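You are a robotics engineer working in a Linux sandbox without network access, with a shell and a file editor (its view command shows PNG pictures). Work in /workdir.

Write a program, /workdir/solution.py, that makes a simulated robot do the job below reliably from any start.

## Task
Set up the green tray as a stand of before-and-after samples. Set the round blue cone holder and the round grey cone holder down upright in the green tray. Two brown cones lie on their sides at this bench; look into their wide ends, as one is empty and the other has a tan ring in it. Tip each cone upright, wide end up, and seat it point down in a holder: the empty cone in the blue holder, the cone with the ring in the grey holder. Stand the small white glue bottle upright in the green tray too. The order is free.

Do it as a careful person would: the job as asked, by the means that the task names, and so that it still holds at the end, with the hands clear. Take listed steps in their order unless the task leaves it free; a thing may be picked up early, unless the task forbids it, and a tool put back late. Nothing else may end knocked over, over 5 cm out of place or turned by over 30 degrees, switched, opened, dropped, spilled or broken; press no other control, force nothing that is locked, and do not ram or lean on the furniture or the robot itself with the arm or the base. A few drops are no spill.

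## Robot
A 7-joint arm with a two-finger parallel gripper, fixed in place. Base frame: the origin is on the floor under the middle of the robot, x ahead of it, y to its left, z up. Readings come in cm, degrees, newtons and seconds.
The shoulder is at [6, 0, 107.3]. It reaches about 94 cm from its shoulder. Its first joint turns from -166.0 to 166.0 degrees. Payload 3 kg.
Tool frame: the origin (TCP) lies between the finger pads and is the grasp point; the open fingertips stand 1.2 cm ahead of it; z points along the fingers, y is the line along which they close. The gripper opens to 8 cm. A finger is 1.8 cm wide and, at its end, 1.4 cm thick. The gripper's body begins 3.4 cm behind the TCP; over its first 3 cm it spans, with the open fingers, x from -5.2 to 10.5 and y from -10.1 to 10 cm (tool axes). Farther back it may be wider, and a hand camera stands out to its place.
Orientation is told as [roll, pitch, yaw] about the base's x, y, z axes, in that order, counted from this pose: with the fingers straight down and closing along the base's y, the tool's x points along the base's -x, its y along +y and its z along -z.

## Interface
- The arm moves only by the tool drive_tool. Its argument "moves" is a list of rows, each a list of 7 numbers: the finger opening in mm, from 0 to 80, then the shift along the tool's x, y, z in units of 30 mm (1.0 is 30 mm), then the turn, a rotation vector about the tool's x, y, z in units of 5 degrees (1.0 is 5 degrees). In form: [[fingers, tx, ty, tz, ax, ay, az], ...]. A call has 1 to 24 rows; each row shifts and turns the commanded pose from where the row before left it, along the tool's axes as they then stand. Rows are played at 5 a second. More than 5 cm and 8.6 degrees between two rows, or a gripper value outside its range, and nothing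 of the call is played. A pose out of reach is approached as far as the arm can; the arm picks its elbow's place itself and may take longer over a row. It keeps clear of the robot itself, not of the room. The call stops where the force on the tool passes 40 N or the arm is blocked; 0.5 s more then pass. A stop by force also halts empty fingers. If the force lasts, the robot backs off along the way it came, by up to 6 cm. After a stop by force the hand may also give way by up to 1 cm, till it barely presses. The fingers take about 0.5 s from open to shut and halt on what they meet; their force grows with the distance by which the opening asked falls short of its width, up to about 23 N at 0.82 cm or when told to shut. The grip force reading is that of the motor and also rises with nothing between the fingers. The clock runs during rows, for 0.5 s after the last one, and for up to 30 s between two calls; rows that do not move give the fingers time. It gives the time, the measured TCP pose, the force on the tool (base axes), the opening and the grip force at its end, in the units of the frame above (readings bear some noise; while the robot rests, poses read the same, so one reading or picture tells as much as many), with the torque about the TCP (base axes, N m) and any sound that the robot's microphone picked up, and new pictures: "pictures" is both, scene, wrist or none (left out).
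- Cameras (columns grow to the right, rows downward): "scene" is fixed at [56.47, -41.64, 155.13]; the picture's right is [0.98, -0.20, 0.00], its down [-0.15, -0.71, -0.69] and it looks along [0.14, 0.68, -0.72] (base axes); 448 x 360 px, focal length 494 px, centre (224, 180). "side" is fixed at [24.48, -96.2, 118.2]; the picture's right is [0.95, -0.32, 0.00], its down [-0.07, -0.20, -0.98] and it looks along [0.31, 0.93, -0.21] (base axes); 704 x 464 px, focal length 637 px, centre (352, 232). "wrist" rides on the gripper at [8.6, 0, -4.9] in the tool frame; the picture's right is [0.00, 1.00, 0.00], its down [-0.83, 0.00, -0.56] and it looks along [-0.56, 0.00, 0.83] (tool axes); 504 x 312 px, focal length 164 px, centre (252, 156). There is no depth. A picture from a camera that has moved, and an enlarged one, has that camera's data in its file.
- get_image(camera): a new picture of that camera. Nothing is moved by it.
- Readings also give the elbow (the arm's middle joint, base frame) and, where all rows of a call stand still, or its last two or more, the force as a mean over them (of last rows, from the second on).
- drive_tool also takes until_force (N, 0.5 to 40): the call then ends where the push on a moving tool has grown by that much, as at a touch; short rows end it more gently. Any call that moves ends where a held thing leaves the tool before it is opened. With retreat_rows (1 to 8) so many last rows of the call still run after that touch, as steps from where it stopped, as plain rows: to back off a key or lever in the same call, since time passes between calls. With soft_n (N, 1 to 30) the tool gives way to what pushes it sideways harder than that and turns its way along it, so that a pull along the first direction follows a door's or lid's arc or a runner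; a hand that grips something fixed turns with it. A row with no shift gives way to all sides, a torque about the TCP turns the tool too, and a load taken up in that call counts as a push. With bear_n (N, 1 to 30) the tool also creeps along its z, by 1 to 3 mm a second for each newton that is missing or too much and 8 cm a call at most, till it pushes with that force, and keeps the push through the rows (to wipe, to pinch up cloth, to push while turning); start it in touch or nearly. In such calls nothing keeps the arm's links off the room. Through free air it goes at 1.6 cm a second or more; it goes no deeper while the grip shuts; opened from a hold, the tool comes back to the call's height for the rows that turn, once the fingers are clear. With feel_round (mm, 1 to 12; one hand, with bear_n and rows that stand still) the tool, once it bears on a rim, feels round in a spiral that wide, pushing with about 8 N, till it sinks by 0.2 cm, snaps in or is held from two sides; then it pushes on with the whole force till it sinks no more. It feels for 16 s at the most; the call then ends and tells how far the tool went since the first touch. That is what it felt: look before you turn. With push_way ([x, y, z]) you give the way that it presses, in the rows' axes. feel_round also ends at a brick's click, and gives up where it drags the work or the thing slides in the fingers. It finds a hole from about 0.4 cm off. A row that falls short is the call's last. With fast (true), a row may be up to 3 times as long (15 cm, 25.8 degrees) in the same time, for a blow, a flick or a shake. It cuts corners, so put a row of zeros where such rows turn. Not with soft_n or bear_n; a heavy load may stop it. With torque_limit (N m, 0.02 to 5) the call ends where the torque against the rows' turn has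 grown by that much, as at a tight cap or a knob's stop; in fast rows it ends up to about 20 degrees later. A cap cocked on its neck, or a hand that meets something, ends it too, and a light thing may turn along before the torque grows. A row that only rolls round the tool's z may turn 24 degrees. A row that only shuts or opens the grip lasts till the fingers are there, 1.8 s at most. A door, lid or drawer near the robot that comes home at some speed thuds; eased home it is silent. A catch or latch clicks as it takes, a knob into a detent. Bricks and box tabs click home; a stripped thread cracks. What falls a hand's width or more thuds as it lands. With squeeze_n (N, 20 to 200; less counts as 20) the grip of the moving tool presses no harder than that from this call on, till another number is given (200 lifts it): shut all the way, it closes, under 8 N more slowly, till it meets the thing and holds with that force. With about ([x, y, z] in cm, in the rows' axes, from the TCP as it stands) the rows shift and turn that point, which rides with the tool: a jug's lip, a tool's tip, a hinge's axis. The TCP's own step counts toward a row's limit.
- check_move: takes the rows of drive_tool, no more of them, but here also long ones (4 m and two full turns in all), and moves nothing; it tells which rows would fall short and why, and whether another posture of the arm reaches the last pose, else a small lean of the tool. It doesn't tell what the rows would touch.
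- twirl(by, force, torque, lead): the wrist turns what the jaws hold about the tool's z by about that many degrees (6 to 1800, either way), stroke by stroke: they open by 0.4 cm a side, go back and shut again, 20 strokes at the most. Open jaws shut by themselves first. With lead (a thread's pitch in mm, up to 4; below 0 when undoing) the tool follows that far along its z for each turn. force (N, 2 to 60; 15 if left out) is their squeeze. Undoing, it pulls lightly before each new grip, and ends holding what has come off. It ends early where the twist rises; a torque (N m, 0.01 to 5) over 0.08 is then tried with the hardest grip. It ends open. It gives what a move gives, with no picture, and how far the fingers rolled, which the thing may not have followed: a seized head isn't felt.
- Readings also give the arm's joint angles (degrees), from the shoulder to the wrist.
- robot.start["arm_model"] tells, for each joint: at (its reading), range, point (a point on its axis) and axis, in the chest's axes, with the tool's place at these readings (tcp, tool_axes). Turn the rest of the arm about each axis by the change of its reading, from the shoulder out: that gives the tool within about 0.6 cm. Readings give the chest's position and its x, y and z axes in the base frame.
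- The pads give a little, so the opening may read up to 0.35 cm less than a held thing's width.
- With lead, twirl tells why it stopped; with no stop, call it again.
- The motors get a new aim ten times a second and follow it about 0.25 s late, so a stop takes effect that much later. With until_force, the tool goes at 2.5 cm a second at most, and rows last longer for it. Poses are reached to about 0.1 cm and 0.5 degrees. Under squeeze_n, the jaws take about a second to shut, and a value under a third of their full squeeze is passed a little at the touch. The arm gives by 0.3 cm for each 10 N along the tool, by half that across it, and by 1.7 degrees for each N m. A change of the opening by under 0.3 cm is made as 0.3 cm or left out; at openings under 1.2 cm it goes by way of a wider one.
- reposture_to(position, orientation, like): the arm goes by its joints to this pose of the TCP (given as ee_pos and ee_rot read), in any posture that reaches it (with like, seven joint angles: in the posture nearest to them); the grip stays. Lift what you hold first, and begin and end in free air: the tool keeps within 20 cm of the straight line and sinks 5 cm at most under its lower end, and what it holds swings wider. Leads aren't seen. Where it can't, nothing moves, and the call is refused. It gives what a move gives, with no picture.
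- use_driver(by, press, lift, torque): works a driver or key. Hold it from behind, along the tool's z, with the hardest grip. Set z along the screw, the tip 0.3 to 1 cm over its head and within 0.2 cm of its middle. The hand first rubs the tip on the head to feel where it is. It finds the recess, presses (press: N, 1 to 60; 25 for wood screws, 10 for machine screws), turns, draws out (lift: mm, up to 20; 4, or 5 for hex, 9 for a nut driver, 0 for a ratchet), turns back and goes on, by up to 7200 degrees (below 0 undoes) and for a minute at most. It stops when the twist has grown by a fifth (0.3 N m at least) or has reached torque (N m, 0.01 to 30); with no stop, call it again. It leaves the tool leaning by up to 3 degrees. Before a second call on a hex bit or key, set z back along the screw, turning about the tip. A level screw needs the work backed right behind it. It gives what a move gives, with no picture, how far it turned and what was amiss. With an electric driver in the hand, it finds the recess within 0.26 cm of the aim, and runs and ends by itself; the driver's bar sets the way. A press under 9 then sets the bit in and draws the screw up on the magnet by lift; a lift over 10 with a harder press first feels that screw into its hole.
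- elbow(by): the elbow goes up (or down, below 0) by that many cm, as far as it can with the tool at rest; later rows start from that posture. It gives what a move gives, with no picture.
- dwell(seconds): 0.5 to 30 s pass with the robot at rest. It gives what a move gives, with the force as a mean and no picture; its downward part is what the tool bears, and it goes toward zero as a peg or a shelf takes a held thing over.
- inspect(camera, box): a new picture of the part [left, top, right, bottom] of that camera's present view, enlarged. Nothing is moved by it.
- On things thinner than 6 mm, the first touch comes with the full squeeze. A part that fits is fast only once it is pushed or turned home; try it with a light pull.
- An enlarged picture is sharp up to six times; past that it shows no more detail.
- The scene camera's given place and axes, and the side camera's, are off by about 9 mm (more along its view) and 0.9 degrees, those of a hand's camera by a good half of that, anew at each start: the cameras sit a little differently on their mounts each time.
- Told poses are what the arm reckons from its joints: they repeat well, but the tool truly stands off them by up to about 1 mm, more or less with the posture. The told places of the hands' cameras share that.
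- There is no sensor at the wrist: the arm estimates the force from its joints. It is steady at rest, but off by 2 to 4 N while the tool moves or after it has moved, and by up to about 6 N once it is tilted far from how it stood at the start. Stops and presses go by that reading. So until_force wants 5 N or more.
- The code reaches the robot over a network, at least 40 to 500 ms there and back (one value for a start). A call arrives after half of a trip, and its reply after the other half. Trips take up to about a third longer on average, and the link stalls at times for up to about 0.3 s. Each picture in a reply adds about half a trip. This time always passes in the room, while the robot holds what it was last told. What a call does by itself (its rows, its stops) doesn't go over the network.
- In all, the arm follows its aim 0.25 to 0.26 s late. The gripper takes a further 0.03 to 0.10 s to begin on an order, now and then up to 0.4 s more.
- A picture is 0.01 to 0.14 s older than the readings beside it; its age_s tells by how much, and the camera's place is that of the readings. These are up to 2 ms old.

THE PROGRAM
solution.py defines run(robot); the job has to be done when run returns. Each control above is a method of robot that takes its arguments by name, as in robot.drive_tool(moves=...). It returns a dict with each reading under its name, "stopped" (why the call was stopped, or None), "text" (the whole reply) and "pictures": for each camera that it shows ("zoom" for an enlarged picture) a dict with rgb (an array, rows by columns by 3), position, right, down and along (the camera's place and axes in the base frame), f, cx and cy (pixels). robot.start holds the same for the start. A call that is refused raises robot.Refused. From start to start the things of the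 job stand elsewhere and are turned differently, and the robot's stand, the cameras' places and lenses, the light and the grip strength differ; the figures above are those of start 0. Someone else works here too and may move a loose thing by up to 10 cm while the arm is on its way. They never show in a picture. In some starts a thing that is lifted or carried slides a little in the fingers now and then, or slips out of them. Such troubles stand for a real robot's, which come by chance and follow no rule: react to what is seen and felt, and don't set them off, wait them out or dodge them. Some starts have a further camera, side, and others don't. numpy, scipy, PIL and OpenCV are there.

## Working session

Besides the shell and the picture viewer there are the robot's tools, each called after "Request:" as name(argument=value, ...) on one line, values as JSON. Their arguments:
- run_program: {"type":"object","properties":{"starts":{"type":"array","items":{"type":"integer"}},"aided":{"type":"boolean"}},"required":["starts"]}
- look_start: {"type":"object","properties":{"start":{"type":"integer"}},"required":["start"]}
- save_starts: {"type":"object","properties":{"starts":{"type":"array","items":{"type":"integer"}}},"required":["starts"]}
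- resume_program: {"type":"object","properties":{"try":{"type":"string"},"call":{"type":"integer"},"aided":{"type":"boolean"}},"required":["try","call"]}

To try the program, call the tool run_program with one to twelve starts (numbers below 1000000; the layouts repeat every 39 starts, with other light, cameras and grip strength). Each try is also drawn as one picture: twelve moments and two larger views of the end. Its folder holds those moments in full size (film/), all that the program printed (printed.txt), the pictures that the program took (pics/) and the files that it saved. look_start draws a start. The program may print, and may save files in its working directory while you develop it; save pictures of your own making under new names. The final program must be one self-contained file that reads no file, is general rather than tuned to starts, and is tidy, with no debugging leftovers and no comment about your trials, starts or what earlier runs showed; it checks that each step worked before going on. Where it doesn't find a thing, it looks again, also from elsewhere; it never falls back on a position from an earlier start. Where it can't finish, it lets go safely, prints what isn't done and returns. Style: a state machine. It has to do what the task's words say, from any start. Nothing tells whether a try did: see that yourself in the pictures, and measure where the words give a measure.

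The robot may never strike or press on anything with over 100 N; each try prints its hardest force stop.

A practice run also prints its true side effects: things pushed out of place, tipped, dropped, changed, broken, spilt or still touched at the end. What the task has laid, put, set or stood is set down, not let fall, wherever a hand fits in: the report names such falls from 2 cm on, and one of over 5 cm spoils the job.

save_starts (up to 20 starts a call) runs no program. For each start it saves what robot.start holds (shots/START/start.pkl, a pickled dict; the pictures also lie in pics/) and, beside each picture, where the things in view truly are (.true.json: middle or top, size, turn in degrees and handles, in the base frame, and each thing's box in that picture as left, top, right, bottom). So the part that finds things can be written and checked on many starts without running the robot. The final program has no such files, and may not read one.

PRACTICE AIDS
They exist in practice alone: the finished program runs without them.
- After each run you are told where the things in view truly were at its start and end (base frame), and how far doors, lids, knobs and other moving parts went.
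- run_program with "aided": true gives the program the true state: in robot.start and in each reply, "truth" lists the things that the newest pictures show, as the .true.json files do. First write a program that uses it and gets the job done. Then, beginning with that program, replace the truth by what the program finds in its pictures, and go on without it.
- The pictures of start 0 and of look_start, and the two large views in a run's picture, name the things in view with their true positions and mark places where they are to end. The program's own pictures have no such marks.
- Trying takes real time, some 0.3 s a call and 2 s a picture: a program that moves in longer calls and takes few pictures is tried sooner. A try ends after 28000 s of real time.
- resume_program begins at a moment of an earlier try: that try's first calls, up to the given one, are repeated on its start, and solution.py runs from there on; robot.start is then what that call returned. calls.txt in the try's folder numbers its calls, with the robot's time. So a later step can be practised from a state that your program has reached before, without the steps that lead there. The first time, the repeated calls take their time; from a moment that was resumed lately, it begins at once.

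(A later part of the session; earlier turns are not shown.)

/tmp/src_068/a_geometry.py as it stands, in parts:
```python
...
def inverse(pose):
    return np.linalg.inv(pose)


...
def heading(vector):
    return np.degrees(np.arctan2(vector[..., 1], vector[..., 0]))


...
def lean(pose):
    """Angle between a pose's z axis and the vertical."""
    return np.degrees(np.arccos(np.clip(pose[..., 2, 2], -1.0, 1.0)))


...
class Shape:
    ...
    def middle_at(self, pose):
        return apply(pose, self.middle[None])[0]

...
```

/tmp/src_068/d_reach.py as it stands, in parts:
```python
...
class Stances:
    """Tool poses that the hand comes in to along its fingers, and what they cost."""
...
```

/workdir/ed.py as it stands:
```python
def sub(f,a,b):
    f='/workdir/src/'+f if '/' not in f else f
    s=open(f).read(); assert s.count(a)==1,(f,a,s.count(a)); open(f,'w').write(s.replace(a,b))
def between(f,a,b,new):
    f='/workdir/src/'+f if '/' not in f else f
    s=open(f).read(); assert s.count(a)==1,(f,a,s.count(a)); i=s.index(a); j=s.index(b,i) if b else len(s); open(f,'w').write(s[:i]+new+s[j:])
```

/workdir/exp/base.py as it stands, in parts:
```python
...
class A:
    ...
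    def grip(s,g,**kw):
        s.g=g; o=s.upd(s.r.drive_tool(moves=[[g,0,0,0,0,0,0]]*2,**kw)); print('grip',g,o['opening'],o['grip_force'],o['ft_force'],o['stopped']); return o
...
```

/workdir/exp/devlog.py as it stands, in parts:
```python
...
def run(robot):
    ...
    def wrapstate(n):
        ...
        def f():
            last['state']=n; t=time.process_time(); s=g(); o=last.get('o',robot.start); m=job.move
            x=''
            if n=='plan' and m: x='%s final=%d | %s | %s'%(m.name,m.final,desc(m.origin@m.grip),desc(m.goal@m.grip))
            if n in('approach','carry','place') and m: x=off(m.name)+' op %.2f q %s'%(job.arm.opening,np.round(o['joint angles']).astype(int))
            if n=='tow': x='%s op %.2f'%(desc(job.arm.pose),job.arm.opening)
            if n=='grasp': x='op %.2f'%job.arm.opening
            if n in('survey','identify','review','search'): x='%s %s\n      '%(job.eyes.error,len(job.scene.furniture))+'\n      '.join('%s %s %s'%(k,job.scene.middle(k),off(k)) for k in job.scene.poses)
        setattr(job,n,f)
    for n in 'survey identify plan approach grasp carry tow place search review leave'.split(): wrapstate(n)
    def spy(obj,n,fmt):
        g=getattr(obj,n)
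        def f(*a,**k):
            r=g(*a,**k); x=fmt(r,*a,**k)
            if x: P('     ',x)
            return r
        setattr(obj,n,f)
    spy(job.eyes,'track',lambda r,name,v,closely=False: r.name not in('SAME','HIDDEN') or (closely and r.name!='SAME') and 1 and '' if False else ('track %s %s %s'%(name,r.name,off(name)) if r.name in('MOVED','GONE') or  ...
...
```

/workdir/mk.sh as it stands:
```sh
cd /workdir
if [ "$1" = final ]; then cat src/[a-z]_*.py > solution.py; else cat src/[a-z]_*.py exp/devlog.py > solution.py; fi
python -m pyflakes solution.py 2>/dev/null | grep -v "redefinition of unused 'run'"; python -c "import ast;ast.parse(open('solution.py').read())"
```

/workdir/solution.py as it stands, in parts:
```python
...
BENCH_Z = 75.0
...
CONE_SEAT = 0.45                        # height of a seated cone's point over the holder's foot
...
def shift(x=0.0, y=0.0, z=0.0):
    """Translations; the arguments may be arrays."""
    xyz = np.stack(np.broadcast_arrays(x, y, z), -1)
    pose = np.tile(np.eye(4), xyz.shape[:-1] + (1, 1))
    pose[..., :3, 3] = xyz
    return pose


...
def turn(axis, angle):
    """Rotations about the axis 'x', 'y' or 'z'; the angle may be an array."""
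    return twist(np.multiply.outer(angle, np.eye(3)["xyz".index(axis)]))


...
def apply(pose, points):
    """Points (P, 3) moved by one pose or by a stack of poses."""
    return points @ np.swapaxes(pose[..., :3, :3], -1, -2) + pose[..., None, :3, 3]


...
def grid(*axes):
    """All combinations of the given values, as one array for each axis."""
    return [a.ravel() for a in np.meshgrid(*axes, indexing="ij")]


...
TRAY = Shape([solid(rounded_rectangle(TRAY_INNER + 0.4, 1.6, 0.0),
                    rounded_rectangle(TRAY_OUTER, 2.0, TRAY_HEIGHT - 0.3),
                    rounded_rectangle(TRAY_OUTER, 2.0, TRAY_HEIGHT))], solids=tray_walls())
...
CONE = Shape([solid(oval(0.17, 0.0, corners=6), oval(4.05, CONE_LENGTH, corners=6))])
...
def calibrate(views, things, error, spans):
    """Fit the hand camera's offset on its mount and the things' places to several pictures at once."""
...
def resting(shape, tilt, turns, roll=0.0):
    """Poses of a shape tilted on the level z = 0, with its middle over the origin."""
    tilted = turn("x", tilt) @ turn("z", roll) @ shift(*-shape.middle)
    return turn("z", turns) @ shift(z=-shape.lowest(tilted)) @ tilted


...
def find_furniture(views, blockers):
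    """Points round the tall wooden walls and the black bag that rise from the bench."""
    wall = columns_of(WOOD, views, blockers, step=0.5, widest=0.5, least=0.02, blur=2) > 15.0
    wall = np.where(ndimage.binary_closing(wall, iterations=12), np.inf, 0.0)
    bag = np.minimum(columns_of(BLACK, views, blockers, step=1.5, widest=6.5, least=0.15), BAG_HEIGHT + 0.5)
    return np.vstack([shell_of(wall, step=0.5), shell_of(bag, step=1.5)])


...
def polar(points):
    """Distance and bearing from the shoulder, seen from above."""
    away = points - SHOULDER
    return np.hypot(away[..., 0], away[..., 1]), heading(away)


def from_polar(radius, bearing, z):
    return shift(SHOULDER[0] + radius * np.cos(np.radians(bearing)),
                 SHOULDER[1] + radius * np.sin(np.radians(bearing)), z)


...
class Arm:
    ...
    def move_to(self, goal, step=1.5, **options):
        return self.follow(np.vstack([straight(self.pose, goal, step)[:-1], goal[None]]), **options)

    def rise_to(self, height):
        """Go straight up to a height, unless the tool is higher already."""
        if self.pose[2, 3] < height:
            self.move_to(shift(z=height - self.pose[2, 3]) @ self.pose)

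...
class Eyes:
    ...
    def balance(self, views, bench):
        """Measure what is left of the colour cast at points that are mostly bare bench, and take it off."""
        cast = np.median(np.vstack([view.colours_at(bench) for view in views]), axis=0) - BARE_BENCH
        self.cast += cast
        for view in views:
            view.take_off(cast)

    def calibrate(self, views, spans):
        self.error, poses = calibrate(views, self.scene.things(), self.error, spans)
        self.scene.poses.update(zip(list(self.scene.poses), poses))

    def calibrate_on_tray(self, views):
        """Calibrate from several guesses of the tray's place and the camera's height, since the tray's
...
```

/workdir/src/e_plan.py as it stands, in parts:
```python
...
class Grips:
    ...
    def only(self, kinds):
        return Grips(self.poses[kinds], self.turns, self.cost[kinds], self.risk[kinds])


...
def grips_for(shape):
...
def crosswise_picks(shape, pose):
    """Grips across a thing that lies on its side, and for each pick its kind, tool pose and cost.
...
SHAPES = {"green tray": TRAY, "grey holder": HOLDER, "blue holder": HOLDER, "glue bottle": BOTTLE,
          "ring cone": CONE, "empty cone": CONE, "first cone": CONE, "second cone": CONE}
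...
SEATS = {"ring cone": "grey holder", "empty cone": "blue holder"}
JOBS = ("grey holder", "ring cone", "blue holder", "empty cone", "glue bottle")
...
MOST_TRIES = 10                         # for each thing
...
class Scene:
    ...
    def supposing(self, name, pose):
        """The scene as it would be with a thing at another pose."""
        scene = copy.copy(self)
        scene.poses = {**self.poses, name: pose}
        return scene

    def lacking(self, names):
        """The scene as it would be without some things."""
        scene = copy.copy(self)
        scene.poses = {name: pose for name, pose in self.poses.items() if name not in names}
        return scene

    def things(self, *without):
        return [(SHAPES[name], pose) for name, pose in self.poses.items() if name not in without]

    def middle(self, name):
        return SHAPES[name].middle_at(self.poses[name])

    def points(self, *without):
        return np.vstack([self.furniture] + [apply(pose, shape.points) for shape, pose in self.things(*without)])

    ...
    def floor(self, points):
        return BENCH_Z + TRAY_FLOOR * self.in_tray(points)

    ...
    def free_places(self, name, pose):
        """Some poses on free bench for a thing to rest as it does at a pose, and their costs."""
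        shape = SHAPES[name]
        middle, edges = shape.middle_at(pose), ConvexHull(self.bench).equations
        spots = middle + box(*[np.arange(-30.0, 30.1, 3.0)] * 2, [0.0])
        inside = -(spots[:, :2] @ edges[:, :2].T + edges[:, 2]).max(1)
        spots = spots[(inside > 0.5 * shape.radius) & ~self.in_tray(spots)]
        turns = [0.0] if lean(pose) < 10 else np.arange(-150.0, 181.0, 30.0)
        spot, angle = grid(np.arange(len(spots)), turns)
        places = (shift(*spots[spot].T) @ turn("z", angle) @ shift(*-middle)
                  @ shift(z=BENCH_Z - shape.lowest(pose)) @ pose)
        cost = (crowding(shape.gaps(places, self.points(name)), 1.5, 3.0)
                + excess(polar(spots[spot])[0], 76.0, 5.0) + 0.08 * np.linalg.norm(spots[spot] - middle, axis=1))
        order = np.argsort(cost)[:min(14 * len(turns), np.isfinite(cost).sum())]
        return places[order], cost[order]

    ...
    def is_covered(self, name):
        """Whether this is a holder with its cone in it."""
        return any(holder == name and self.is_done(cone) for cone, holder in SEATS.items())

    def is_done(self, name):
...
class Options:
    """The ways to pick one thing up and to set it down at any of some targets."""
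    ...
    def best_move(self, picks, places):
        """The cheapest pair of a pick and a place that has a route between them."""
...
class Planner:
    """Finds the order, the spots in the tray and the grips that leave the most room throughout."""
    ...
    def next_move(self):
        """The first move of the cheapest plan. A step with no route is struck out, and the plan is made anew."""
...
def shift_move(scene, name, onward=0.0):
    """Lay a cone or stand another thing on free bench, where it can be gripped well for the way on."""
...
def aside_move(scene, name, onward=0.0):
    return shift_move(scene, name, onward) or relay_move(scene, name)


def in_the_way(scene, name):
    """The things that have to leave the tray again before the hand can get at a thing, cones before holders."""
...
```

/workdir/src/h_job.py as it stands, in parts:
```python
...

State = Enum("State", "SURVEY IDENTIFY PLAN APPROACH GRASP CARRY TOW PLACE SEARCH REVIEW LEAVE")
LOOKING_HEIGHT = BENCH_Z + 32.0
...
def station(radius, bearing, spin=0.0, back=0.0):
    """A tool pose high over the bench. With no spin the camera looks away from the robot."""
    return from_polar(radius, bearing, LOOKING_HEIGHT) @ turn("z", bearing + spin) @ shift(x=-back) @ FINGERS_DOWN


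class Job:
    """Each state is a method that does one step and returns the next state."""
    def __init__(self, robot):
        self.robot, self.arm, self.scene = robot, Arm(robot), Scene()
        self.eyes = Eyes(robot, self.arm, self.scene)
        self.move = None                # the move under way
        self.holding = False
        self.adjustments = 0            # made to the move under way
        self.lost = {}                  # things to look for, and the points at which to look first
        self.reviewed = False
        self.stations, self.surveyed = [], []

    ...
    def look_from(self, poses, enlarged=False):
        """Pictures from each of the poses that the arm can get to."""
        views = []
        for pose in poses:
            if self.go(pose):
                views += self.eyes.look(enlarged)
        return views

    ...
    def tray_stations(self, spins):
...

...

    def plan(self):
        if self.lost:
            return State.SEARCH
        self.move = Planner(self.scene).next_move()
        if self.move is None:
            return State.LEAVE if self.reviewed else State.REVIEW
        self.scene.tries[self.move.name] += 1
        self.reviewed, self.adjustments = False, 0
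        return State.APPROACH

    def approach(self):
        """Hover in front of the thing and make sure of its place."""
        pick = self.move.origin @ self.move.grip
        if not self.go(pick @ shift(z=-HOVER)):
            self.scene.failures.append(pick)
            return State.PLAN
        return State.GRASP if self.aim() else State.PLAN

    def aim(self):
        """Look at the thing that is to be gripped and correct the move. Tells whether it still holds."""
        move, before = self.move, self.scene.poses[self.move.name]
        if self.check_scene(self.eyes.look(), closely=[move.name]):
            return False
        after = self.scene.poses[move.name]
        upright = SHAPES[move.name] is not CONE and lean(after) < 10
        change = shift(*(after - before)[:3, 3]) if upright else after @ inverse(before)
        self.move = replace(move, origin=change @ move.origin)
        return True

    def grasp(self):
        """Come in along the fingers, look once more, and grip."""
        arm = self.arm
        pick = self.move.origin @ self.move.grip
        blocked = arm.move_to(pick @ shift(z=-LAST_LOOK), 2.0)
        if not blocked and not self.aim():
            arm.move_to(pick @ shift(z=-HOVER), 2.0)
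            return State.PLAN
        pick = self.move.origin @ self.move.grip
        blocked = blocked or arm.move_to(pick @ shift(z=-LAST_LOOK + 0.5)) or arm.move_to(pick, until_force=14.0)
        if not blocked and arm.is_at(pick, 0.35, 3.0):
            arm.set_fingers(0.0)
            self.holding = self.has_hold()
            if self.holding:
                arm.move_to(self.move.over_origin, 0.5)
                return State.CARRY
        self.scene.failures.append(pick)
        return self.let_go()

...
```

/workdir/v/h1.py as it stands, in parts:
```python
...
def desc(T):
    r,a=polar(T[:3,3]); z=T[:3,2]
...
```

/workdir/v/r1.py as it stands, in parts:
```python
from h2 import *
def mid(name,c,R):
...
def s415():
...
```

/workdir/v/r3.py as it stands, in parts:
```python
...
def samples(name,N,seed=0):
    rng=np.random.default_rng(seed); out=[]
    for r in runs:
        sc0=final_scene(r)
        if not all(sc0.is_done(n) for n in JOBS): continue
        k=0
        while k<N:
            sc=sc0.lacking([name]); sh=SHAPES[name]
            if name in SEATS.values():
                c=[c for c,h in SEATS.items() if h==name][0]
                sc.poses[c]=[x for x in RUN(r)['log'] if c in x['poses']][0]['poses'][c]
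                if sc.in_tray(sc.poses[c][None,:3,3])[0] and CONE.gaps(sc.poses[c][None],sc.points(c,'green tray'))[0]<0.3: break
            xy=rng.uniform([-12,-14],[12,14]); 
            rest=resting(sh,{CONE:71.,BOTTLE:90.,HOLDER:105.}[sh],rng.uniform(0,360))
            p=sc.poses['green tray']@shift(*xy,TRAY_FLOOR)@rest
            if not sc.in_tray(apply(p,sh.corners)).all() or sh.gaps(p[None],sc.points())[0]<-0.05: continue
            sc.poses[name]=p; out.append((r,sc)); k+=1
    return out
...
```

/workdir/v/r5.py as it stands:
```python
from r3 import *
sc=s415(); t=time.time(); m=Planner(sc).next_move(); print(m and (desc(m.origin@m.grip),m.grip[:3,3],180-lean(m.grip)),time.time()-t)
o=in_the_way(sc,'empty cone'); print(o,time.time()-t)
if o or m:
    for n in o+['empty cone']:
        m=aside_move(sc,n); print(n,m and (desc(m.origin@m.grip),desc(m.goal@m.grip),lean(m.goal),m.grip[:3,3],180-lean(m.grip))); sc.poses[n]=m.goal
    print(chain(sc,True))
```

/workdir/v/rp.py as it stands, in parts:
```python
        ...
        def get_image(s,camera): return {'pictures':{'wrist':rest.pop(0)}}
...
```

```bash
cd /workdir && cat > /tmp/e4.py <<'E'
from ed import *
sub('e_plan.py','np.arange(-30.0, 30.1, 3.0)','np.arange(-54.0, 54.1, 3.0)')
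sub('h_job.py','"SURVEY IDENTIFY PLAN APPROACH GRASP CARRY TOW PLACE SEARCH REVIEW LEAVE")','"SURVEY IDENTIFY PLAN APPROACH GRASP CARRY TOW PLACE SEARCH REVIEW MAKE_ROOM LEAVE")')
sub('h_job.py','''        self.reviewed = False
        self.stations''','''        self.aside = []                 # things to set aside on the bench, in their order
        self.given_room = Counter()     # how often room has been made for each thing
        self.reviewed = False
        self.stations''')
between('h_job.py','    def plan(self):','    def approach(self):','''    def plan(self):
        scene = self.scene
        if self.lost:
            return State.SEARCH
        if self.aside:
            name = self.aside[0]
            workable = name in scene.poses and scene.tries[name] < MOST_TRIES and not scene.is_covered(name)
            self.move = aside_move(scene, name) if workable else None
            if self.move is None:
                self.aside.pop(0)
                return State.PLAN
        else:
            self.move = Planner(scene).next_move()
        if self.move is None:
            return State.MAKE_ROOM if self.reviewed else State.REVIEW
        scene.tries[self.move.name] += 1
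        self.reviewed, self.adjustments = False, 0
        return State.APPROACH

    def make_room(self):
        """Note what has to be set aside so that the hand can get at a thing that is hemmed in."""
        for name in Planner(self.scene).open:
            self.given_room[name] += 1
            others = in_the_way(self.scene, name) if self.given_room[name] <= 2 else []
            if others:
                self.aside = [*others, name]
                return State.PLAN
        return State.LEAVE

''')
sub('h_job.py','''                arm.move_to(self.move.over_origin, 0.5)
''','''                self.aside = self.aside[1:]
                arm.move_to(self.move.over_origin, 0.5)
''')
sub('/workdir/exp/devlog.py',"search review leave'","search review make_room leave'")
sub('/workdir/exp/devlog.py',"            if n=='grasp':","            if n=='make_room': x=str(job.aside)\n            if n=='grasp':")
E
PYTHONPATH=. python /tmp/e4.py; bash mk.sh; cd v;  export OMP_NUM_THREADS=1 OPENBLAS_NUM_THREADS=1; timeout 200 python r5.py
cat > ../exp/resume2.py <<'E'


# ======== development: begin in the middle of a job, with rough poses given
_init = Job.__init__
def _resume(self, robot):
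    o = robot.dwell(seconds=0.5)
    o['pictures'] = {k: robot.get_image(camera=k)['pictures'][k] for k in ('wrist', 'scene')}
    robot.start = o; _init(self, robot)
Job.__init__ = _resume
def _survey(self):
    scene, eyes = self.scene, self.eyes
    self.arm.rise_to(LOOKING_HEIGHT)
    scene.poses['green tray'] = shift(*GIVEN['tray'][:2], BENCH_Z) @ turn('z', GIVEN['tray'][2])
    views = self.look_from(self.tray_stations((90.0, 0.0, -90.0)))
    eyes.calibrate_on_tray(views)
    bearing = polar(scene.middle("green tray"))[1]; side = -1
    eyes.balance(views, from_polar(*grid(np.arange(60.0, 90.0, 2.0), bearing + side * np.arange(15.0, 32.0)), BENCH_Z)[:, :3, 3])
    self.stations = [station(62.0, bearing + side * offset) for offset in (19.0, 38.0, 55.0, -19.0, -38.0)]
    views += self.look_from(self.stations[:2], enlarged=True)
    scene.poses.update(GIVEN['poses']())
    eyes.calibrate(views, (0.5, 0.3, 0.2))
    scene.furniture = find_furniture(views, scene.things())
    scene.bench = np.vstack([apply(scene.poses['green tray'], TRAY.corners)[:, :2], GIVEN['bench']])
    for n in scene.poses: scene.tries[n] = 1
    return State.PLAN
Job.survey = _survey
E
cat > ../exp/g415.py <<'E'
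GIVEN=dict(tray=(13,66,0),bench=np.array([[33,52],[47,51],[45,72],[67.5,61.4]]),poses=lambda:{
 'blue holder':shift(18.6,66,75.4)@turn('z',145),'grey holder':shift(7.2,74.2,75.4)@turn('z',15),
 'ring cone':shift(7.2,74.2,75.4+CONE_SEAT)@turn('z',15),'glue bottle':shift(13,57.8,75.4)@turn('z',4),
 'empty cone':shift(7.6,67,75.4)@resting(CONE,71.,172+90.)})
E
cd ..; cat > mkg.sh <<'E'
cd /workdir
cat src/[a-z]_*.py $1 exp/resume2.py $2 exp/devlog.py > solution.py
E
bash mkg.sh exp/g415.py
```

```text
None 0.9220302104949951
['ring cone', 'grey holder'] 6.071091175079346
ring cone ('r73.4 a88 z85.9 tilt32 to47', 'r67.1 a61 z79.4 tilt45 to97', np.float64(71.00000000000001), array([ 0.6 , -1.04, 10.04]), np.float64(32.0))
grey holder ('r74.2 a89 z79.1 tilt0 to-44', 'r76.6 a68 z78.7 tilt0 to-23', np.float64(0.0), array([0. , 0. , 3.7]), np.float64(0.0))
empty cone ('r66.8 a87 z77.6 tilt9 to85', 'r80.3 a61 z77.2 tilt9 to-69', np.float64(71.00000000000001), array([-0.  ,  0.95,  3.5 ]), np.float64(80.0))
grey holder True t0 r76.6 a68 z78.7 tilt0 to82 | r66.0 a89 z79.1 tilt0 to75 lean 0
ring cone True t32 r67.1 a61 z79.4 tilt45 to97 | r66.6 a88 z85.9 tilt32 to121 lean 0
empty cone True t62 r82.1 a57 z79.4 tilt29 to49 | r66.7 a78 z85.8 tilt62 to67 lean 0
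(True, 'gr ri em', 0.6811732260000003)
```

Request:
resume_program(try="068_start415", call=182)

```text
start 415: the program crashed; ended at 355 s after 2 calls; force stops 0; side effects: none; picture: runs/069_start415/film.png
truly, at the start (base frame, cm): cone holder middle [45.1, 67.9, 77.6], turned 115.0 degrees; green packing tray top [13.0, 66.0, 75.4], turned 0.0 degrees; cone holder middle [33.0, 56.0, 77.6], turned 0.0 degrees; brown cone middle [45.2, 54.6, 76.8], turned 75.0 degrees; blue cone holder top [45.1, 67.9, 75.5], turned 115.0 degrees; finished cone middle [7.6, 58.7, 77.2], turned 175.0 degrees; grey cone holder top [33.0, 56.0, 75.5], turned 0.0 degrees; glue bottle middle [66.2, 61.4, 80.4], turned 86.0 degrees; black backpack middle [-14.2, 74.6, 82.5], turned 0.0 degrees; backpack strap middle [-11.2, 48.6, 67.6]; green packing tray middle [13.0, 66.0, 77.5], turned 0.0 degrees; backpack strap middle [-19.7, 48.5, 64.6]; drill switch middle [-42.0, 57.8, 106.4], turned to -12.0 degrees (shut -12.0, open 12.0); drill quill middle [-42.0, 63.0, 102.0], slid to -0.0 (shut 0.0, open 4.6); drill chuck middle [-42.0, 63.0, 95.0], turned to 0.0 degrees (shut 0.0, open 360.0)
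truly, at the end (base frame, cm): cone holder middle [18.6, 66.0, 78.0], turned 145.0 degrees; green packing tray top [13.0, 66.0, 75.4], turned 0.0 degrees; cone holder middle [7.2, 74.2, 78.0], turned 15.0 degrees; brown cone middle [7.6, 67.0, 77.2], turned 116.0 degrees; blue cone holder top [18.6, 66.0, 75.9], turned 145.0 degrees; finished cone middle [7.2, 74.2, 80.8], turned -165.0 degrees; grey cone holder top [7.2, 74.2, 75.9], turned 15.0 degrees; glue bottle middle [13.0, 57.8, 80.8], turned 4.0 degrees; tan ring middle [74.0, 56.6, 77.1], turned -74.0 degrees; tan ring middle [73.6, 58.5, 77.5], turned -117.0 degrees; tan ring middle [74.6, 53.6, 75.8], turned 169.0 degrees; tan ring middle [74.0, 63.5, 77.3], turned -169.0 degrees; tan ring middle [74.3, 63.9, 75.8], turned -62.0 degrees
truly, parts that move: drill switch turns from -12 (shut) to 12 (open) degrees: -12 at the start, -12 to -12 on the way, -12 at the end; drill quill slides from 0 (shut) to 46 (open) mm: -0 at the start, -0 to -0 on the way, -0 at the end; drill chuck turns from 0 (shut) to 360 (open) degrees: 0 at the start, 0 to 0 on the way, 0 at the end
Traceback (most recent call last):
  File "solution.py", line 2107, in run
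    job=Job(R())
  File "solution.py", line 2040, in _resume
    o['pictures'] = {k: robot.get_image(camera=k)['pictures'][k] for k in ('wrist', 'scene')}
                        ~~~~~~~~~~~~~~~^^^^^^^^^^
  File "solution.py", line 2089, in f
    last['truth']=tp(o.get('truth')); LOG.append(dict(pic=list(o['pictures'].values())[0],truth=o.get('truth'),state=last.get('state'),opening=job.arm.opening,error=job.eyes.error,poses=dict(job.scene.poses),move=job.move and {**vars(job.move),"tow":None}))
                                                                                                                                               ^^^
NameError: cannot access free variable 'job' where it is not associated with a value in enclosing scope. Did you mean: 'Job'?
```

```bash
cd /workdir && python - <<'E'
s=open('exp/resume2.py').read()
s=s.replace("""    o['pictures'] = {k: robot.get_image(camera=k)['pictures'][k] for k in ('wrist', 'scene')}
""","""    o['pictures'] = robot.drive_tool(moves=[[80, 0, 0, 0, 0, 0, 0]], pictures='both')['pictures']
""")
open('exp/resume2.py','w').write(s)
E
bash mkg.sh exp/g415.py
```

```text
(no output)
```

Request:
resume_program(try="068_start415", call=182)

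```text
start 415: the program ran to its end; ended at 647 s after 158 calls; force stops 0; side effects: none; picture: runs/070_start415/film.png
truly, at the start (base frame, cm): cone holder middle [45.1, 67.9, 77.6], turned 115.0 degrees; green packing tray top [13.0, 66.0, 75.4], turned 0.0 degrees; cone holder middle [33.0, 56.0, 77.6], turned 0.0 degrees; brown cone middle [45.2, 54.6, 76.8], turned 75.0 degrees; blue cone holder top [45.1, 67.9, 75.5], turned 115.0 degrees; finished cone middle [7.6, 58.7, 77.2], turned 175.0 degrees; grey cone holder top [33.0, 56.0, 75.5], turned 0.0 degrees; glue bottle middle [66.2, 61.4, 80.4], turned 86.0 degrees; black backpack middle [-14.2, 74.6, 82.5], turned 0.0 degrees; backpack strap middle [-11.2, 48.6, 67.6]; green packing tray middle [13.0, 66.0, 77.5], turned 0.0 degrees; backpack strap middle [-19.7, 48.5, 64.6]; drill switch middle [-42.0, 57.8, 106.4], turned to -12.0 degrees (shut -12.0, open 12.0); drill quill middle [-42.0, 63.0, 102.0], slid to -0.0 (shut 0.0, open 4.6); drill chuck middle [-42.0, 63.0, 95.0], turned to 0.0 degrees (shut 0.0, open 360.0)
truly, at the end (base frame, cm): cone holder middle [18.7, 65.9, 78.0], turned 145.0 degrees; green packing tray top [13.0, 66.0, 75.4], turned 0.0 degrees; cone holder middle [7.2, 66.2, 78.0], turned 39.0 degrees; brown cone middle [18.7, 65.9, 80.8], turned 85.0 degrees; blue cone holder top [18.7, 65.9, 75.9], turned 145.0 degrees; finished cone middle [7.2, 66.2, 80.8], turned -141.0 degrees; grey cone holder top [7.2, 66.2, 75.9], turned 39.0 degrees; glue bottle middle [13.0, 57.8, 80.8], turned 4.0 degrees; green packing tray middle [13.0, 66.0, 77.5], turned 0.0 degrees; black backpack middle [-14.2, 74.6, 82.5], turned 0.0 degrees; tied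 cable coil middle [4.0, 91.5, 75.8], turned -60.0 degrees; marker pen middle [-2.5, 104.2, 115.4], turned -4.0 degrees; orange box middle [10.0, 105.7, 117.0], turned 6.0 degrees; drill feed lever middle [-35.3, 68.7, 111.5], turned to -0.0 degrees (shut 0.0, open 75.0)
truly, parts that move: drill switch turns from -12 (shut) to 12 (open) degrees: -12 at the start, -12 to -12 on the way, -12 at the end; drill quill slides from 0 (shut) to 46 (open) mm: -0 at the start, -0 to -0 on the way, -0 at the end; drill chuck turns from 0 (shut) to 360 (open) degrees: 0 at the start, 0 to 0 on the way, 0 at the end; drill feed lever turns from 0 (shut) to 75 (open) degrees: -0 at the start, -0 to -0 on the way, -0 at the end
The stand of samples is set up.
```

```bash
cd /workdir && cut -c1-170 runs/070_start415/dev.txt | sed -E 's/ q \[.*//' | grep -v "^      [a-z]* [a-z]* \[" 
```

```text
[('RLIMIT_AS', (-1, -1)), ('RLIMIT_CPU', (-1, -1)), ('RLIMIT_DATA', (-1, -1)), ('RLIMIT_RSS', (-1, -1))]
survey   -> PLAN     t=386 cpu=5.4 pic=7 M134/303 [-0.04 -0.18  0.13 -0.32 -0.01  0.01] 2990
plan     -> REVIEW   t=386 cpu=0.9 pic=7 M174/303 
review   -> PLAN     t=400 cpu=0.5 pic=9 M174/303 [-0.04 -0.18  0.13 -0.32 -0.01  0.01] 2990
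plan     -> SEARCH   t=400 cpu=0.0 pic=9 M174/303 
      find empty cone True 
search   -> PLAN     t=414 cpu=12.8 pic=14 M187/303 [-0.04 -0.18  0.13 -0.32 -0.01  0.01] 2990
plan     -> MAKE_ROOM t=414 cpu=0.5 pic=14 M187/303 
make_room -> PLAN     t=414 cpu=5.9 pic=14 M187/303 ['ring cone', 'grey holder', 'empty cone']
plan     -> APPROACH t=414 cpu=0.6 pic=14 M187/303 ring cone final=0 | r73.4 a88 z85.9 tilt32 to50 | r66.3 a63 z79.4 tilt45 to-114
approach -> GRASP    t=439 cpu=0.2 pic=15 M187/303  op 7.99
grasp    -> CARRY    t=452 cpu=0.1 pic=16 M187/303 op 6.96
carry    -> CARRY    t=461 cpu=0.3 pic=17 M187/303  op 6.96
      track grey holder HIDDEN 
carry    -> PLACE    t=463 cpu=0.2 pic=18 M187/303  op 6.96
      touch z=79.58 [-0.6, -0.2, -1.6]
place    -> PLAN     t=469 cpu=0.1 pic=19 M187/303  op 7.99
plan     -> APPROACH t=469 cpu=1.2 pic=19 M189/303 grey holder final=0 | r74.3 a89 z79.1 tilt0 to-45 | r76.6 a69 z78.7 tilt0 to-24
approach -> GRASP    t=479 cpu=0.3 pic=20 M189/303  op 7.99
grasp    -> CARRY    t=490 cpu=0.2 pic=21 M189/303 op 5.97
carry    -> CARRY    t=496 cpu=0.3 pic=22 M189/303  op 5.97
carry    -> PLACE    t=498 cpu=0.2 pic=23 M189/303  op 5.97
      touch z=78.66 [-0.1, -1.5, -1.7]
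place    -> PLAN     t=504 cpu=0.2 pic=24 M189/303  op 7.99
plan     -> APPROACH t=504 cpu=1.3 pic=24 M189/303 empty cone final=0 | r66.9 a88 z77.5 tilt9 to89 | r77.0 a52 z77.1 tilt9 to125
approach -> GRASP    t=510 cpu=0.2 pic=25 M189/303  op 7.99
grasp    -> CARRY    t=521 cpu=0.1 pic=26 M189/303 op 4.49
carry    -> CARRY    t=530 cpu=0.4 pic=27 M189/303  op 4.12
      slid 0.61 1.9
      track blue holder HIDDEN 
carry    -> PLACE    t=532 cpu=0.1 pic=28 M189/303  op 4.12
      touch z=76.91 [2.7, -2.3, 2.3]
place    -> PLAN     t=538 cpu=0.1 pic=29 M189/303  op 7.95
plan     -> APPROACH t=538 cpu=0.8 pic=29 M189/303 grey holder final=1 | r76.7 a68 z78.7 tilt0 to-162 | r65.9 a89 z79.1 tilt0 to75
approach -> GRASP    t=548 cpu=0.3 pic=30 M189/303  op 7.95
grasp    -> CARRY    t=559 cpu=0.3 pic=31 M189/303 op 5.31
      slid 0.41 0.0
carry    -> CARRY    t=565 cpu=0.4 pic=32 M189/303  op 5.31
carry    -> PLACE    t=567 cpu=0.2 pic=33 M189/303  op 5.31
      touch z=79.13 [1.0, -0.8, -2.0]
place    -> PLAN     t=573 cpu=0.2 pic=34 M189/303  op 7.99
plan     -> APPROACH t=573 cpu=0.2 pic=34 M189/303 ring cone final=1 | r66.3 a63 z79.4 tilt45 to-114 | r65.5 a88 z85.9 tilt32 to71
approach -> GRASP    t=577 cpu=0.2 pic=35 M189/303  op 7.99
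grasp    -> CARRY    t=588 cpu=0.1 pic=36 M189/303 op 6.96
carry    -> CARRY    t=594 cpu=0.2 pic=37 M189/303  op 6.96
      slid 0.79 5.1
carry    -> PLACE    t=596 cpu=0.2 pic=38 M189/303  op 6.96
      touch z=85.95 [0.8, -1.4, 4.3]
place    -> PLAN     t=604 cpu=0.1 pic=39 M189/303  op 7.99
plan     -> APPROACH t=604 cpu=0.1 pic=39 M189/303 empty cone final=1 | r74.7 a56 z79.4 tilt39 to-89 | r66.7 a78 z85.9 tilt40 to68
approach -> GRASP    t=609 cpu=0.2 pic=40 M189/303  op 7.99
grasp    -> CARRY    t=620 cpu=0.1 pic=41 M189/303 op 6.96
carry    -> CARRY    t=627 cpu=0.2 pic=42 M189/303  op 6.96
carry    -> PLACE    t=629 cpu=0.2 pic=43 M189/303  op 6.96
      touch z=85.79 [1.8, -1.2, 2.2]
place    -> PLAN     t=636 cpu=0.1 pic=44 M189/303  op 7.95
plan     -> REVIEW   t=636 cpu=0.0 pic=44 M189/303 
review   -> PLAN     t=646 cpu=0.4 pic=46 M189/303 [-0.04 -0.18  0.13 -0.32 -0.01  0.01] 2990
plan     -> MAKE_ROOM t=646 cpu=0.0 pic=46 M189/303 
make_room -> LEAVE    t=646 cpu=0.0 pic=46 M189/303 []
leave    -> None     t=646 cpu=0.0 pic=46 M189/303 
```

View /workdir/runs/070_start415/film.png

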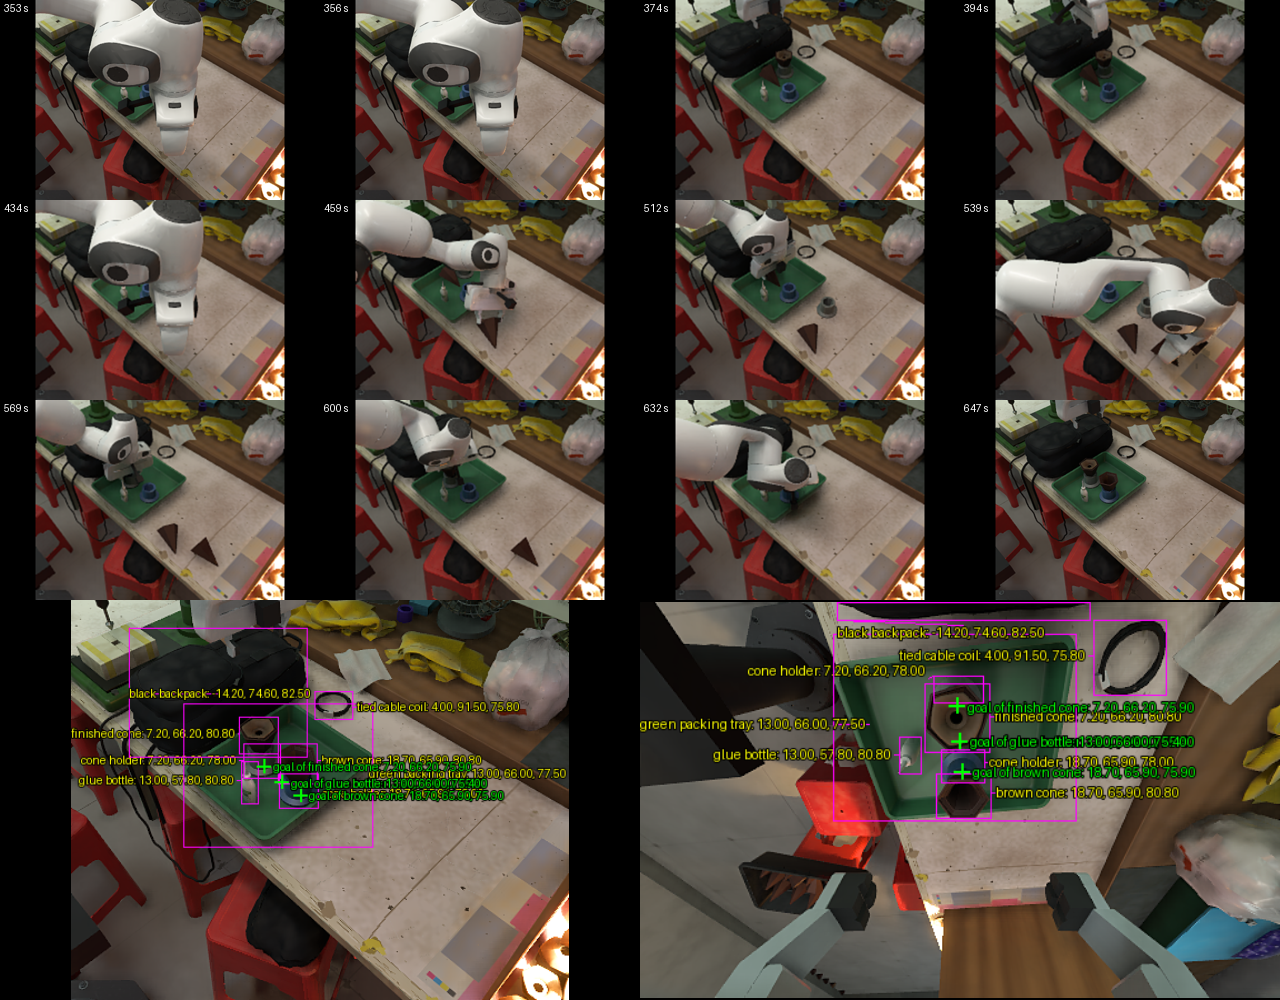

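```bash
cd /workdir && bash mk.sh && cd v && export OMP_NUM_THREADS=1 OPENBLAS_NUM_THREADS=1 && cat > r7.py <<'E'
from r3 import *
def full(sc):
    sc=copy.copy(sc); sc.poses=dict(sc.poses); sc.tries=Counter(); seq=[]; aside=[]; given=Counter()
    for i in range(24):
        if aside:
            n=aside.pop(0); m=None if sc.is_covered(n) else aside_move(sc,n)
            if m is None: seq.append('!'+n[:2]); continue
        else: m=Planner(sc).next_move()
        if m is None:
            for n in Planner(sc).open:
                given[n]+=1; o=in_the_way(sc,n) if given[n]<=1 else []
                if o: aside=[*o,n]; seq.append('R'); break
            else: break
            continue
        sc.tries[m.name]+=1; seq.append(m.name[:2]+('' if m.final else "'")+('b%.1f'%m.grip[2,3] if m.name in SEATS and m.grip[2,3]<8 else ''))
        if m.pull is not None: sc.poses[SEATS[m.name]]=m.pull@sc.poses[SEATS[m.name]]
        else: sc.poses[m.name]=m.goal
    return all(sc.is_done(n) for n in JOBS),' '.join(seq)
if __name__=='__main__':
    N=int(sys.argv[1])
    for name in sys.argv[2:]:
        S=samples(name,N); good=0
        for i,(r,sc) in enumerate(S):
            t=time.time(); ok,seq=full(sc); good+=ok; L=inverse(sc.poses['green tray'])@sc.poses[name]
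            print(name[:5],i,r,ok,seq,SHAPES[name].middle_at(L)[:2],'%.0f'%heading(L[:3,2]),'%.0fs'%(time.time()-t),flush=True)
        print(name,good,len(S),flush=True)
E
sed -i 's/        k=0$/        k=0; guard=0/; s/            sc=sc0.lacking(\[name\]); sh=SHAPES\[name\]/            guard+=1\n            if guard>400: break\n            sc=sc0.lacking([name]); sh=SHAPES[name]/' r3.py; timeout 570 python r7.py 3 'empty cone' 'glue bottle' > /tmp/r7.txt 2>&1; cat /tmp/r7.txt
```

```text
empty 0 063:1025 True R gl' em'b6.5 gl em [-4.81 -2.16] -80 12s
empty 1 063:1025 False R gl' bl' ri' !em bl gl ri [5.32 0.71] 22 14s
empty 2 063:1025 True R gl' em'b4.5 gl em [-3.74 -1.95] -102 11s
empty 3 063:1111 True R gl' ri' gr' em' gl em gr ri [ 8.96 -0.78] -121 8s
empty 4 063:1111 True R ri' gr' em'b5.5 gr em ri [ 3.22 -0.1 ] -31 8s
empty 5 063:1111 False  [ 7.4  -0.31] -94 1s
empty 6 063:1002 False  [ 8.25 -2.13] -97 2s
empty 7 063:1002 True R bl' em'b5.5 bl em [ 4.71 -4.82] -27 14s
empty 8 063:1002 True R ri' gr' em'b6.5 em' em gr ri [-3.47  3.85] 153 14s
empty 9 053:396 False R !bl !em [-8.34 -8.42] 66 6s
empty 10 053:396 False R ri' !gr !em ri [-5.26  6.46] 115 8s
empty 11 053:396 True R gl' ri' em' em gl ri [-8.02  8.6 ] -82 8s
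empty 12 053:400 True R gl' ri' gr' em' gl gr em ri [-7.61 -2.22] 46 7s
empty 13 053:400 True em' em [ -1.7  -10.17] 149 1s
empty 14 053:400 True R gl' ri' em' ri gl em [-8.32 -7.68] 73 7s
empty 15 052:395 True R gl' bl' em'b6.5 bl gl em [-1.71  9.44] -85 12s
empty 16 052:395 True em' em [ 5.24 -2.84] 90 1s
empty 17 052:395 True R gl' ri' gr' !em gl em'b4.5 em gr ri [-0.49  1.37] 16 11s
empty 18 052:393 True R bl' em'b5.5 bl em [ 3.03 -0.09] -23 12s
empty 19 052:393 True em' em [0.67 9.89] -25 1s
empty 20 052:393 True R gl' bl' em' gl bl em [4.95 5.06] -174 9s
empty 21 053:404 True em' em [5.81 0.88] -155 1s
empty 22 053:404 True R bl' em' bl em [ -7.48 -11.46] 30 6s
empty 23 053:404 True R bl' em' bl em [4.43 2.54] 148 6s
empty 24 052:388 True em'b6.5 em [ 7.81 -1.87] -146 1s
empty 25 052:388 False R !bl !em [ 8.89 -4.2 ] -114 6s
empty 26 052:388 True R gl' ri' gr' em' gl gr em ri [ 7.97 -0.86] 110 8s
empty cone 21 27
glue  0 063:1025 True gl' gl' gl [-4.81 -2.16] -80 5s
glue  1 063:1025 True R em' bl' !gl bl gl' gl' gl em [5.32 0.71] 22 24s
glue  2 063:1025 True gl' gl' gl [-3.41  2.  ] 26 5s
glue  3 063:1111 True R ri' gr' !gl gr gl' gl' gl ri [ 7.11 -7.54] -71 18s
glue  4 063:1111 False R em' bl' !gl bl em [-0.06  0.82] -167 30s
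glue  5 063:1111 False R em' bl' !gl bl em [6.19 0.36] -116 26s
glue  6 063:1002 True R em' gl' gl' gl em [-3.74 -1.95] -102 24s
glue  7 063:1002 True R em' gl' gl' gl em [-5.08  2.41] 109 21s
glue  8 063:1002 True gl' gl' gl [-7.75 -3.13] -67 6s
glue  9 053:396 True R em' gl' gl' gl em [ 3.22 -0.1 ] -31 16s
glue  10 053:396 True R em' gl' gl' gl em [-0.95  0.21] -166 17s
glue  11 053:396 False  [ 7.4  -0.31] -94 3s
glue  12 053:400 True gl' gl' gl [-3.3  -2.31] 105 4s
glue  13 053:400 True gl' gl' gl [-9.3  -2.61] -90 5s
glue  14 053:400 False  [ 8.25 -2.13] -97 3s
glue  15 052:395 True gl' gl' gl [-1.83  2.42] -46 5s
glue  16 052:395 True R em' ri' gl' em gl' gl ri [ 6.07 -1.7 ] 122 18s
glue  17 052:395 False  [7.72 2.38] 82 3s
glue  18 052:393 True R em' gl' gl' gl em [ 0.48 -2.05] -75 16s
glue  19 052:393 False R em' ri' !gl em ri [-7.92  2.16] 103 24s
glue  20 052:393 True gl' gl' gl [4.13 7.29] -50 6s
glue  21 053:404 True R em' gl' gl' gl em [4.66 2.39] 174 16s
glue  22 053:404 True gl' gl' gl [5.08 9.64] 154 6s
glue  23 053:404 True R em' gl' gl' gl em [0.14 8.83] -12 20s
glue  24 052:388 True R em' gl' gl' gl em [-3.34  2.15] 100 18s
glue  25 052:388 True gl' gl' gl [1.1  3.15] 130 5s
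glue  26 052:388 False  [2.49 0.42] -150 12s
glue bottle 20 27
```

```bash
cd /workdir/v && export OMP_NUM_THREADS=1 OPENBLAS_NUM_THREADS=1 && timeout 570 python r7.py 3 'blue holder' > /tmp/r7.txt 2>&1; cat /tmp/r7.txt
```

```text
blue  0 063:1025 True bl' bl em [2.56 6.43] 106 3s
blue  1 063:1025 False  [-7.78 10.17] 105 6s
blue  2 063:1025 True R gl' !bl gl bl' bl' bl em [-4.81 -2.16] -80 27s
blue  3 063:1111 False  [ 4.52 -3.11] -41 5s
blue  4 063:1111 False  [5.32 0.71] 22 5s
blue  5 063:1111 False  [ 7.11 -7.54] -71 5s
blue  6 063:1002 True bl' bl' bl em [-2.29 -8.44] -57 7s
blue  7 063:1002 True R gl' bl' gl bl' bl em [ 1.93 -5.64] 152 24s
blue  8 063:1002 False  [ 7.74 -0.56] -6 7s
blue  9 053:396 True R gl' bl' gl bl em [6.19 0.36] -116 10s
blue  10 053:396 False  [ 1.49 -6.75] -3 7s
blue  11 053:396 False  [7.43 1.69] 14 5s
blue  12 053:400 False  [-2.09  8.91] 136 7s
blue  13 053:400 False  [-4.59 -6.44] -139 5s
blue  14 053:400 False  [4.08 6.01] -30 8s
blue  15 052:395 True R ri' bl' bl' bl em ri [1.86 2.86] -104 26s
blue  16 052:395 False  [ 3.22 -0.1 ] -31 9s
blue  17 052:395 False R gl' ri' gr' !bl gr ri gl [-0.95  0.21] -166 31s
blue  18 052:393 False  [ 7.4  -0.31] -94 7s
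blue  19 052:393 False  [ 8.04 -3.31] 27 7s
blue  20 052:393 False R ri' !bl ri [5.  8.1] -162 41s
blue  21 053:404 True bl' bl' bl em [-3.3  -2.31] 105 6s
blue  22 053:404 True R gl' bl' bl' gl bl em [4.89 8.99] -97 29s
blue  23 053:404 True bl' bl' bl em [-1.83  2.42] -46 6s
blue  24 052:388 False R gl' ri' !bl ri gl [5.08 1.93] -153 47s
blue  25 052:388 False R gl' ri' !gr !bl gl ri [0.77 8.77] -91 21s
blue  26 052:388 True bl' bl' bl em [-3.59 -9.21] 51 6s
blue holder 10 27
```

```bash
cd /workdir/v && export OMP_NUM_THREADS=1 OPENBLAS_NUM_THREADS=1 && cat > r8.py <<'E'
from r3 import *
name=sys.argv[1]; S=samples(name,3); shape=SHAPES[name]
for i in map(int,sys.argv[2:]):
    r,sc=S[i]; sc=sc.lacking([n for n in JOBS if sc.is_done(n)]); pose=sc.poses[name]; points=sc.points(name)
    targets,cost=sc.free_places(name,pose)
    onward=grips_for(shape); c=Stances(targets[:,None,None]@onward.poses,BENCH_Z,points,onward.cost).cost.min((1,2))
    grips,kinds,tools,p0=crosswise_picks(shape,pose); p0+=grips.cost[kinds,0]
    picks=Stances(tools,sc.floor(pose[None,:3,3]),points,p0).cost
    good=[k for k in np.argsort(c+cost)[:np.isfinite(c).sum()]]
    print(i,r,'targets',len(targets),'onward ok',np.isfinite(c).sum(),'picks',np.isfinite(p0).sum(),np.isfinite(picks).sum(),flush=True)
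    for k in np.argsort(picks)[:min(3,np.isfinite(picks).sum())]:
        g=grips.poses[kinds[k],0]; gripped=sc.supposing(name,tools[k]@inverse(g))
        o=Options(gripped,name,targets,points,False,grips.only([kinds[k]]))
        m=o.best_move(o.picks.cost,o.places.cost+(cost+c)[:,None,None])
        print('   ',desc(tools[k]),'t%.0f'%(180-lean(g)),'%.1f'%picks[k],o.picks.cost.ravel(),'places',np.isfinite(o.places.cost[:,0,0]+c).sum(),m and desc(m.goal@m.grip), m and bool(shift_move(sc.supposing(name,m.goal),name)))
E
timeout 500 python r8.py 'blue holder' 1 3 4 5 8 10 11 12 13 14 16 18
```

```text
1 063:1025 targets 168 onward ok 97 picks 19 0
3 063:1111 targets 168 onward ok 88 picks 19 0
4 063:1111 targets 168 onward ok 92 picks 19 0
5 063:1111 targets 168 onward ok 93 picks 19 0
8 063:1002 targets 168 onward ok 105 picks 19 0
10 053:396 targets 168 onward ok 62 picks 19 1
    r73.5 a75 z79.4 tilt6 to-174 t99 10.5 [6.49] places 57 r76.0 a60 z79.0 tilt6 to81 False
11 053:396 targets 168 onward ok 69 picks 19 0
12 053:400 targets 168 onward ok 101 picks 19 1
    r63.2 a82 z79.4 tilt15 to34 t90 14.4 [9.57] places 97 r71.4 a68 z79.0 tilt15 to98 False
13 053:400 targets 168 onward ok 97 picks 19 0
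14 053:400 targets 168 onward ok 97 picks 19 3
    r66.8 a89 z79.0 tilt15 to-119 t90 7.6 [5.28] places 92 r76.2 a66 z78.6 tilt15 to-96 False
    r66.9 a89 z79.4 tilt15 to-119 t90 9.4 [7.52] places 95 r76.3 a66 z79.0 tilt15 to-96 False
    r66.9 a89 z79.4 tilt15 to-99 t90 11.5 [6.71] places 95 r76.3 a66 z79.0 tilt15 to-96 False
16 052:395 targets 168 onward ok 89 picks 19 3
    r67.9 a42 z79.0 tilt15 to-119 t90 7.5 [5.14] places 83 r64.7 a20 z78.6 tilt15 to113 False
    r68.0 a42 z79.4 tilt15 to-119 t90 9.3 [7.39] places 84 r64.8 a20 z79.0 tilt15 to113 False
    r68.0 a42 z79.4 tilt15 to-99 t90 12.2 [7.41] places 84 r64.8 a20 z79.0 tilt15 to113 False
18 052:393 targets 168 onward ok 101 picks 19 0
```

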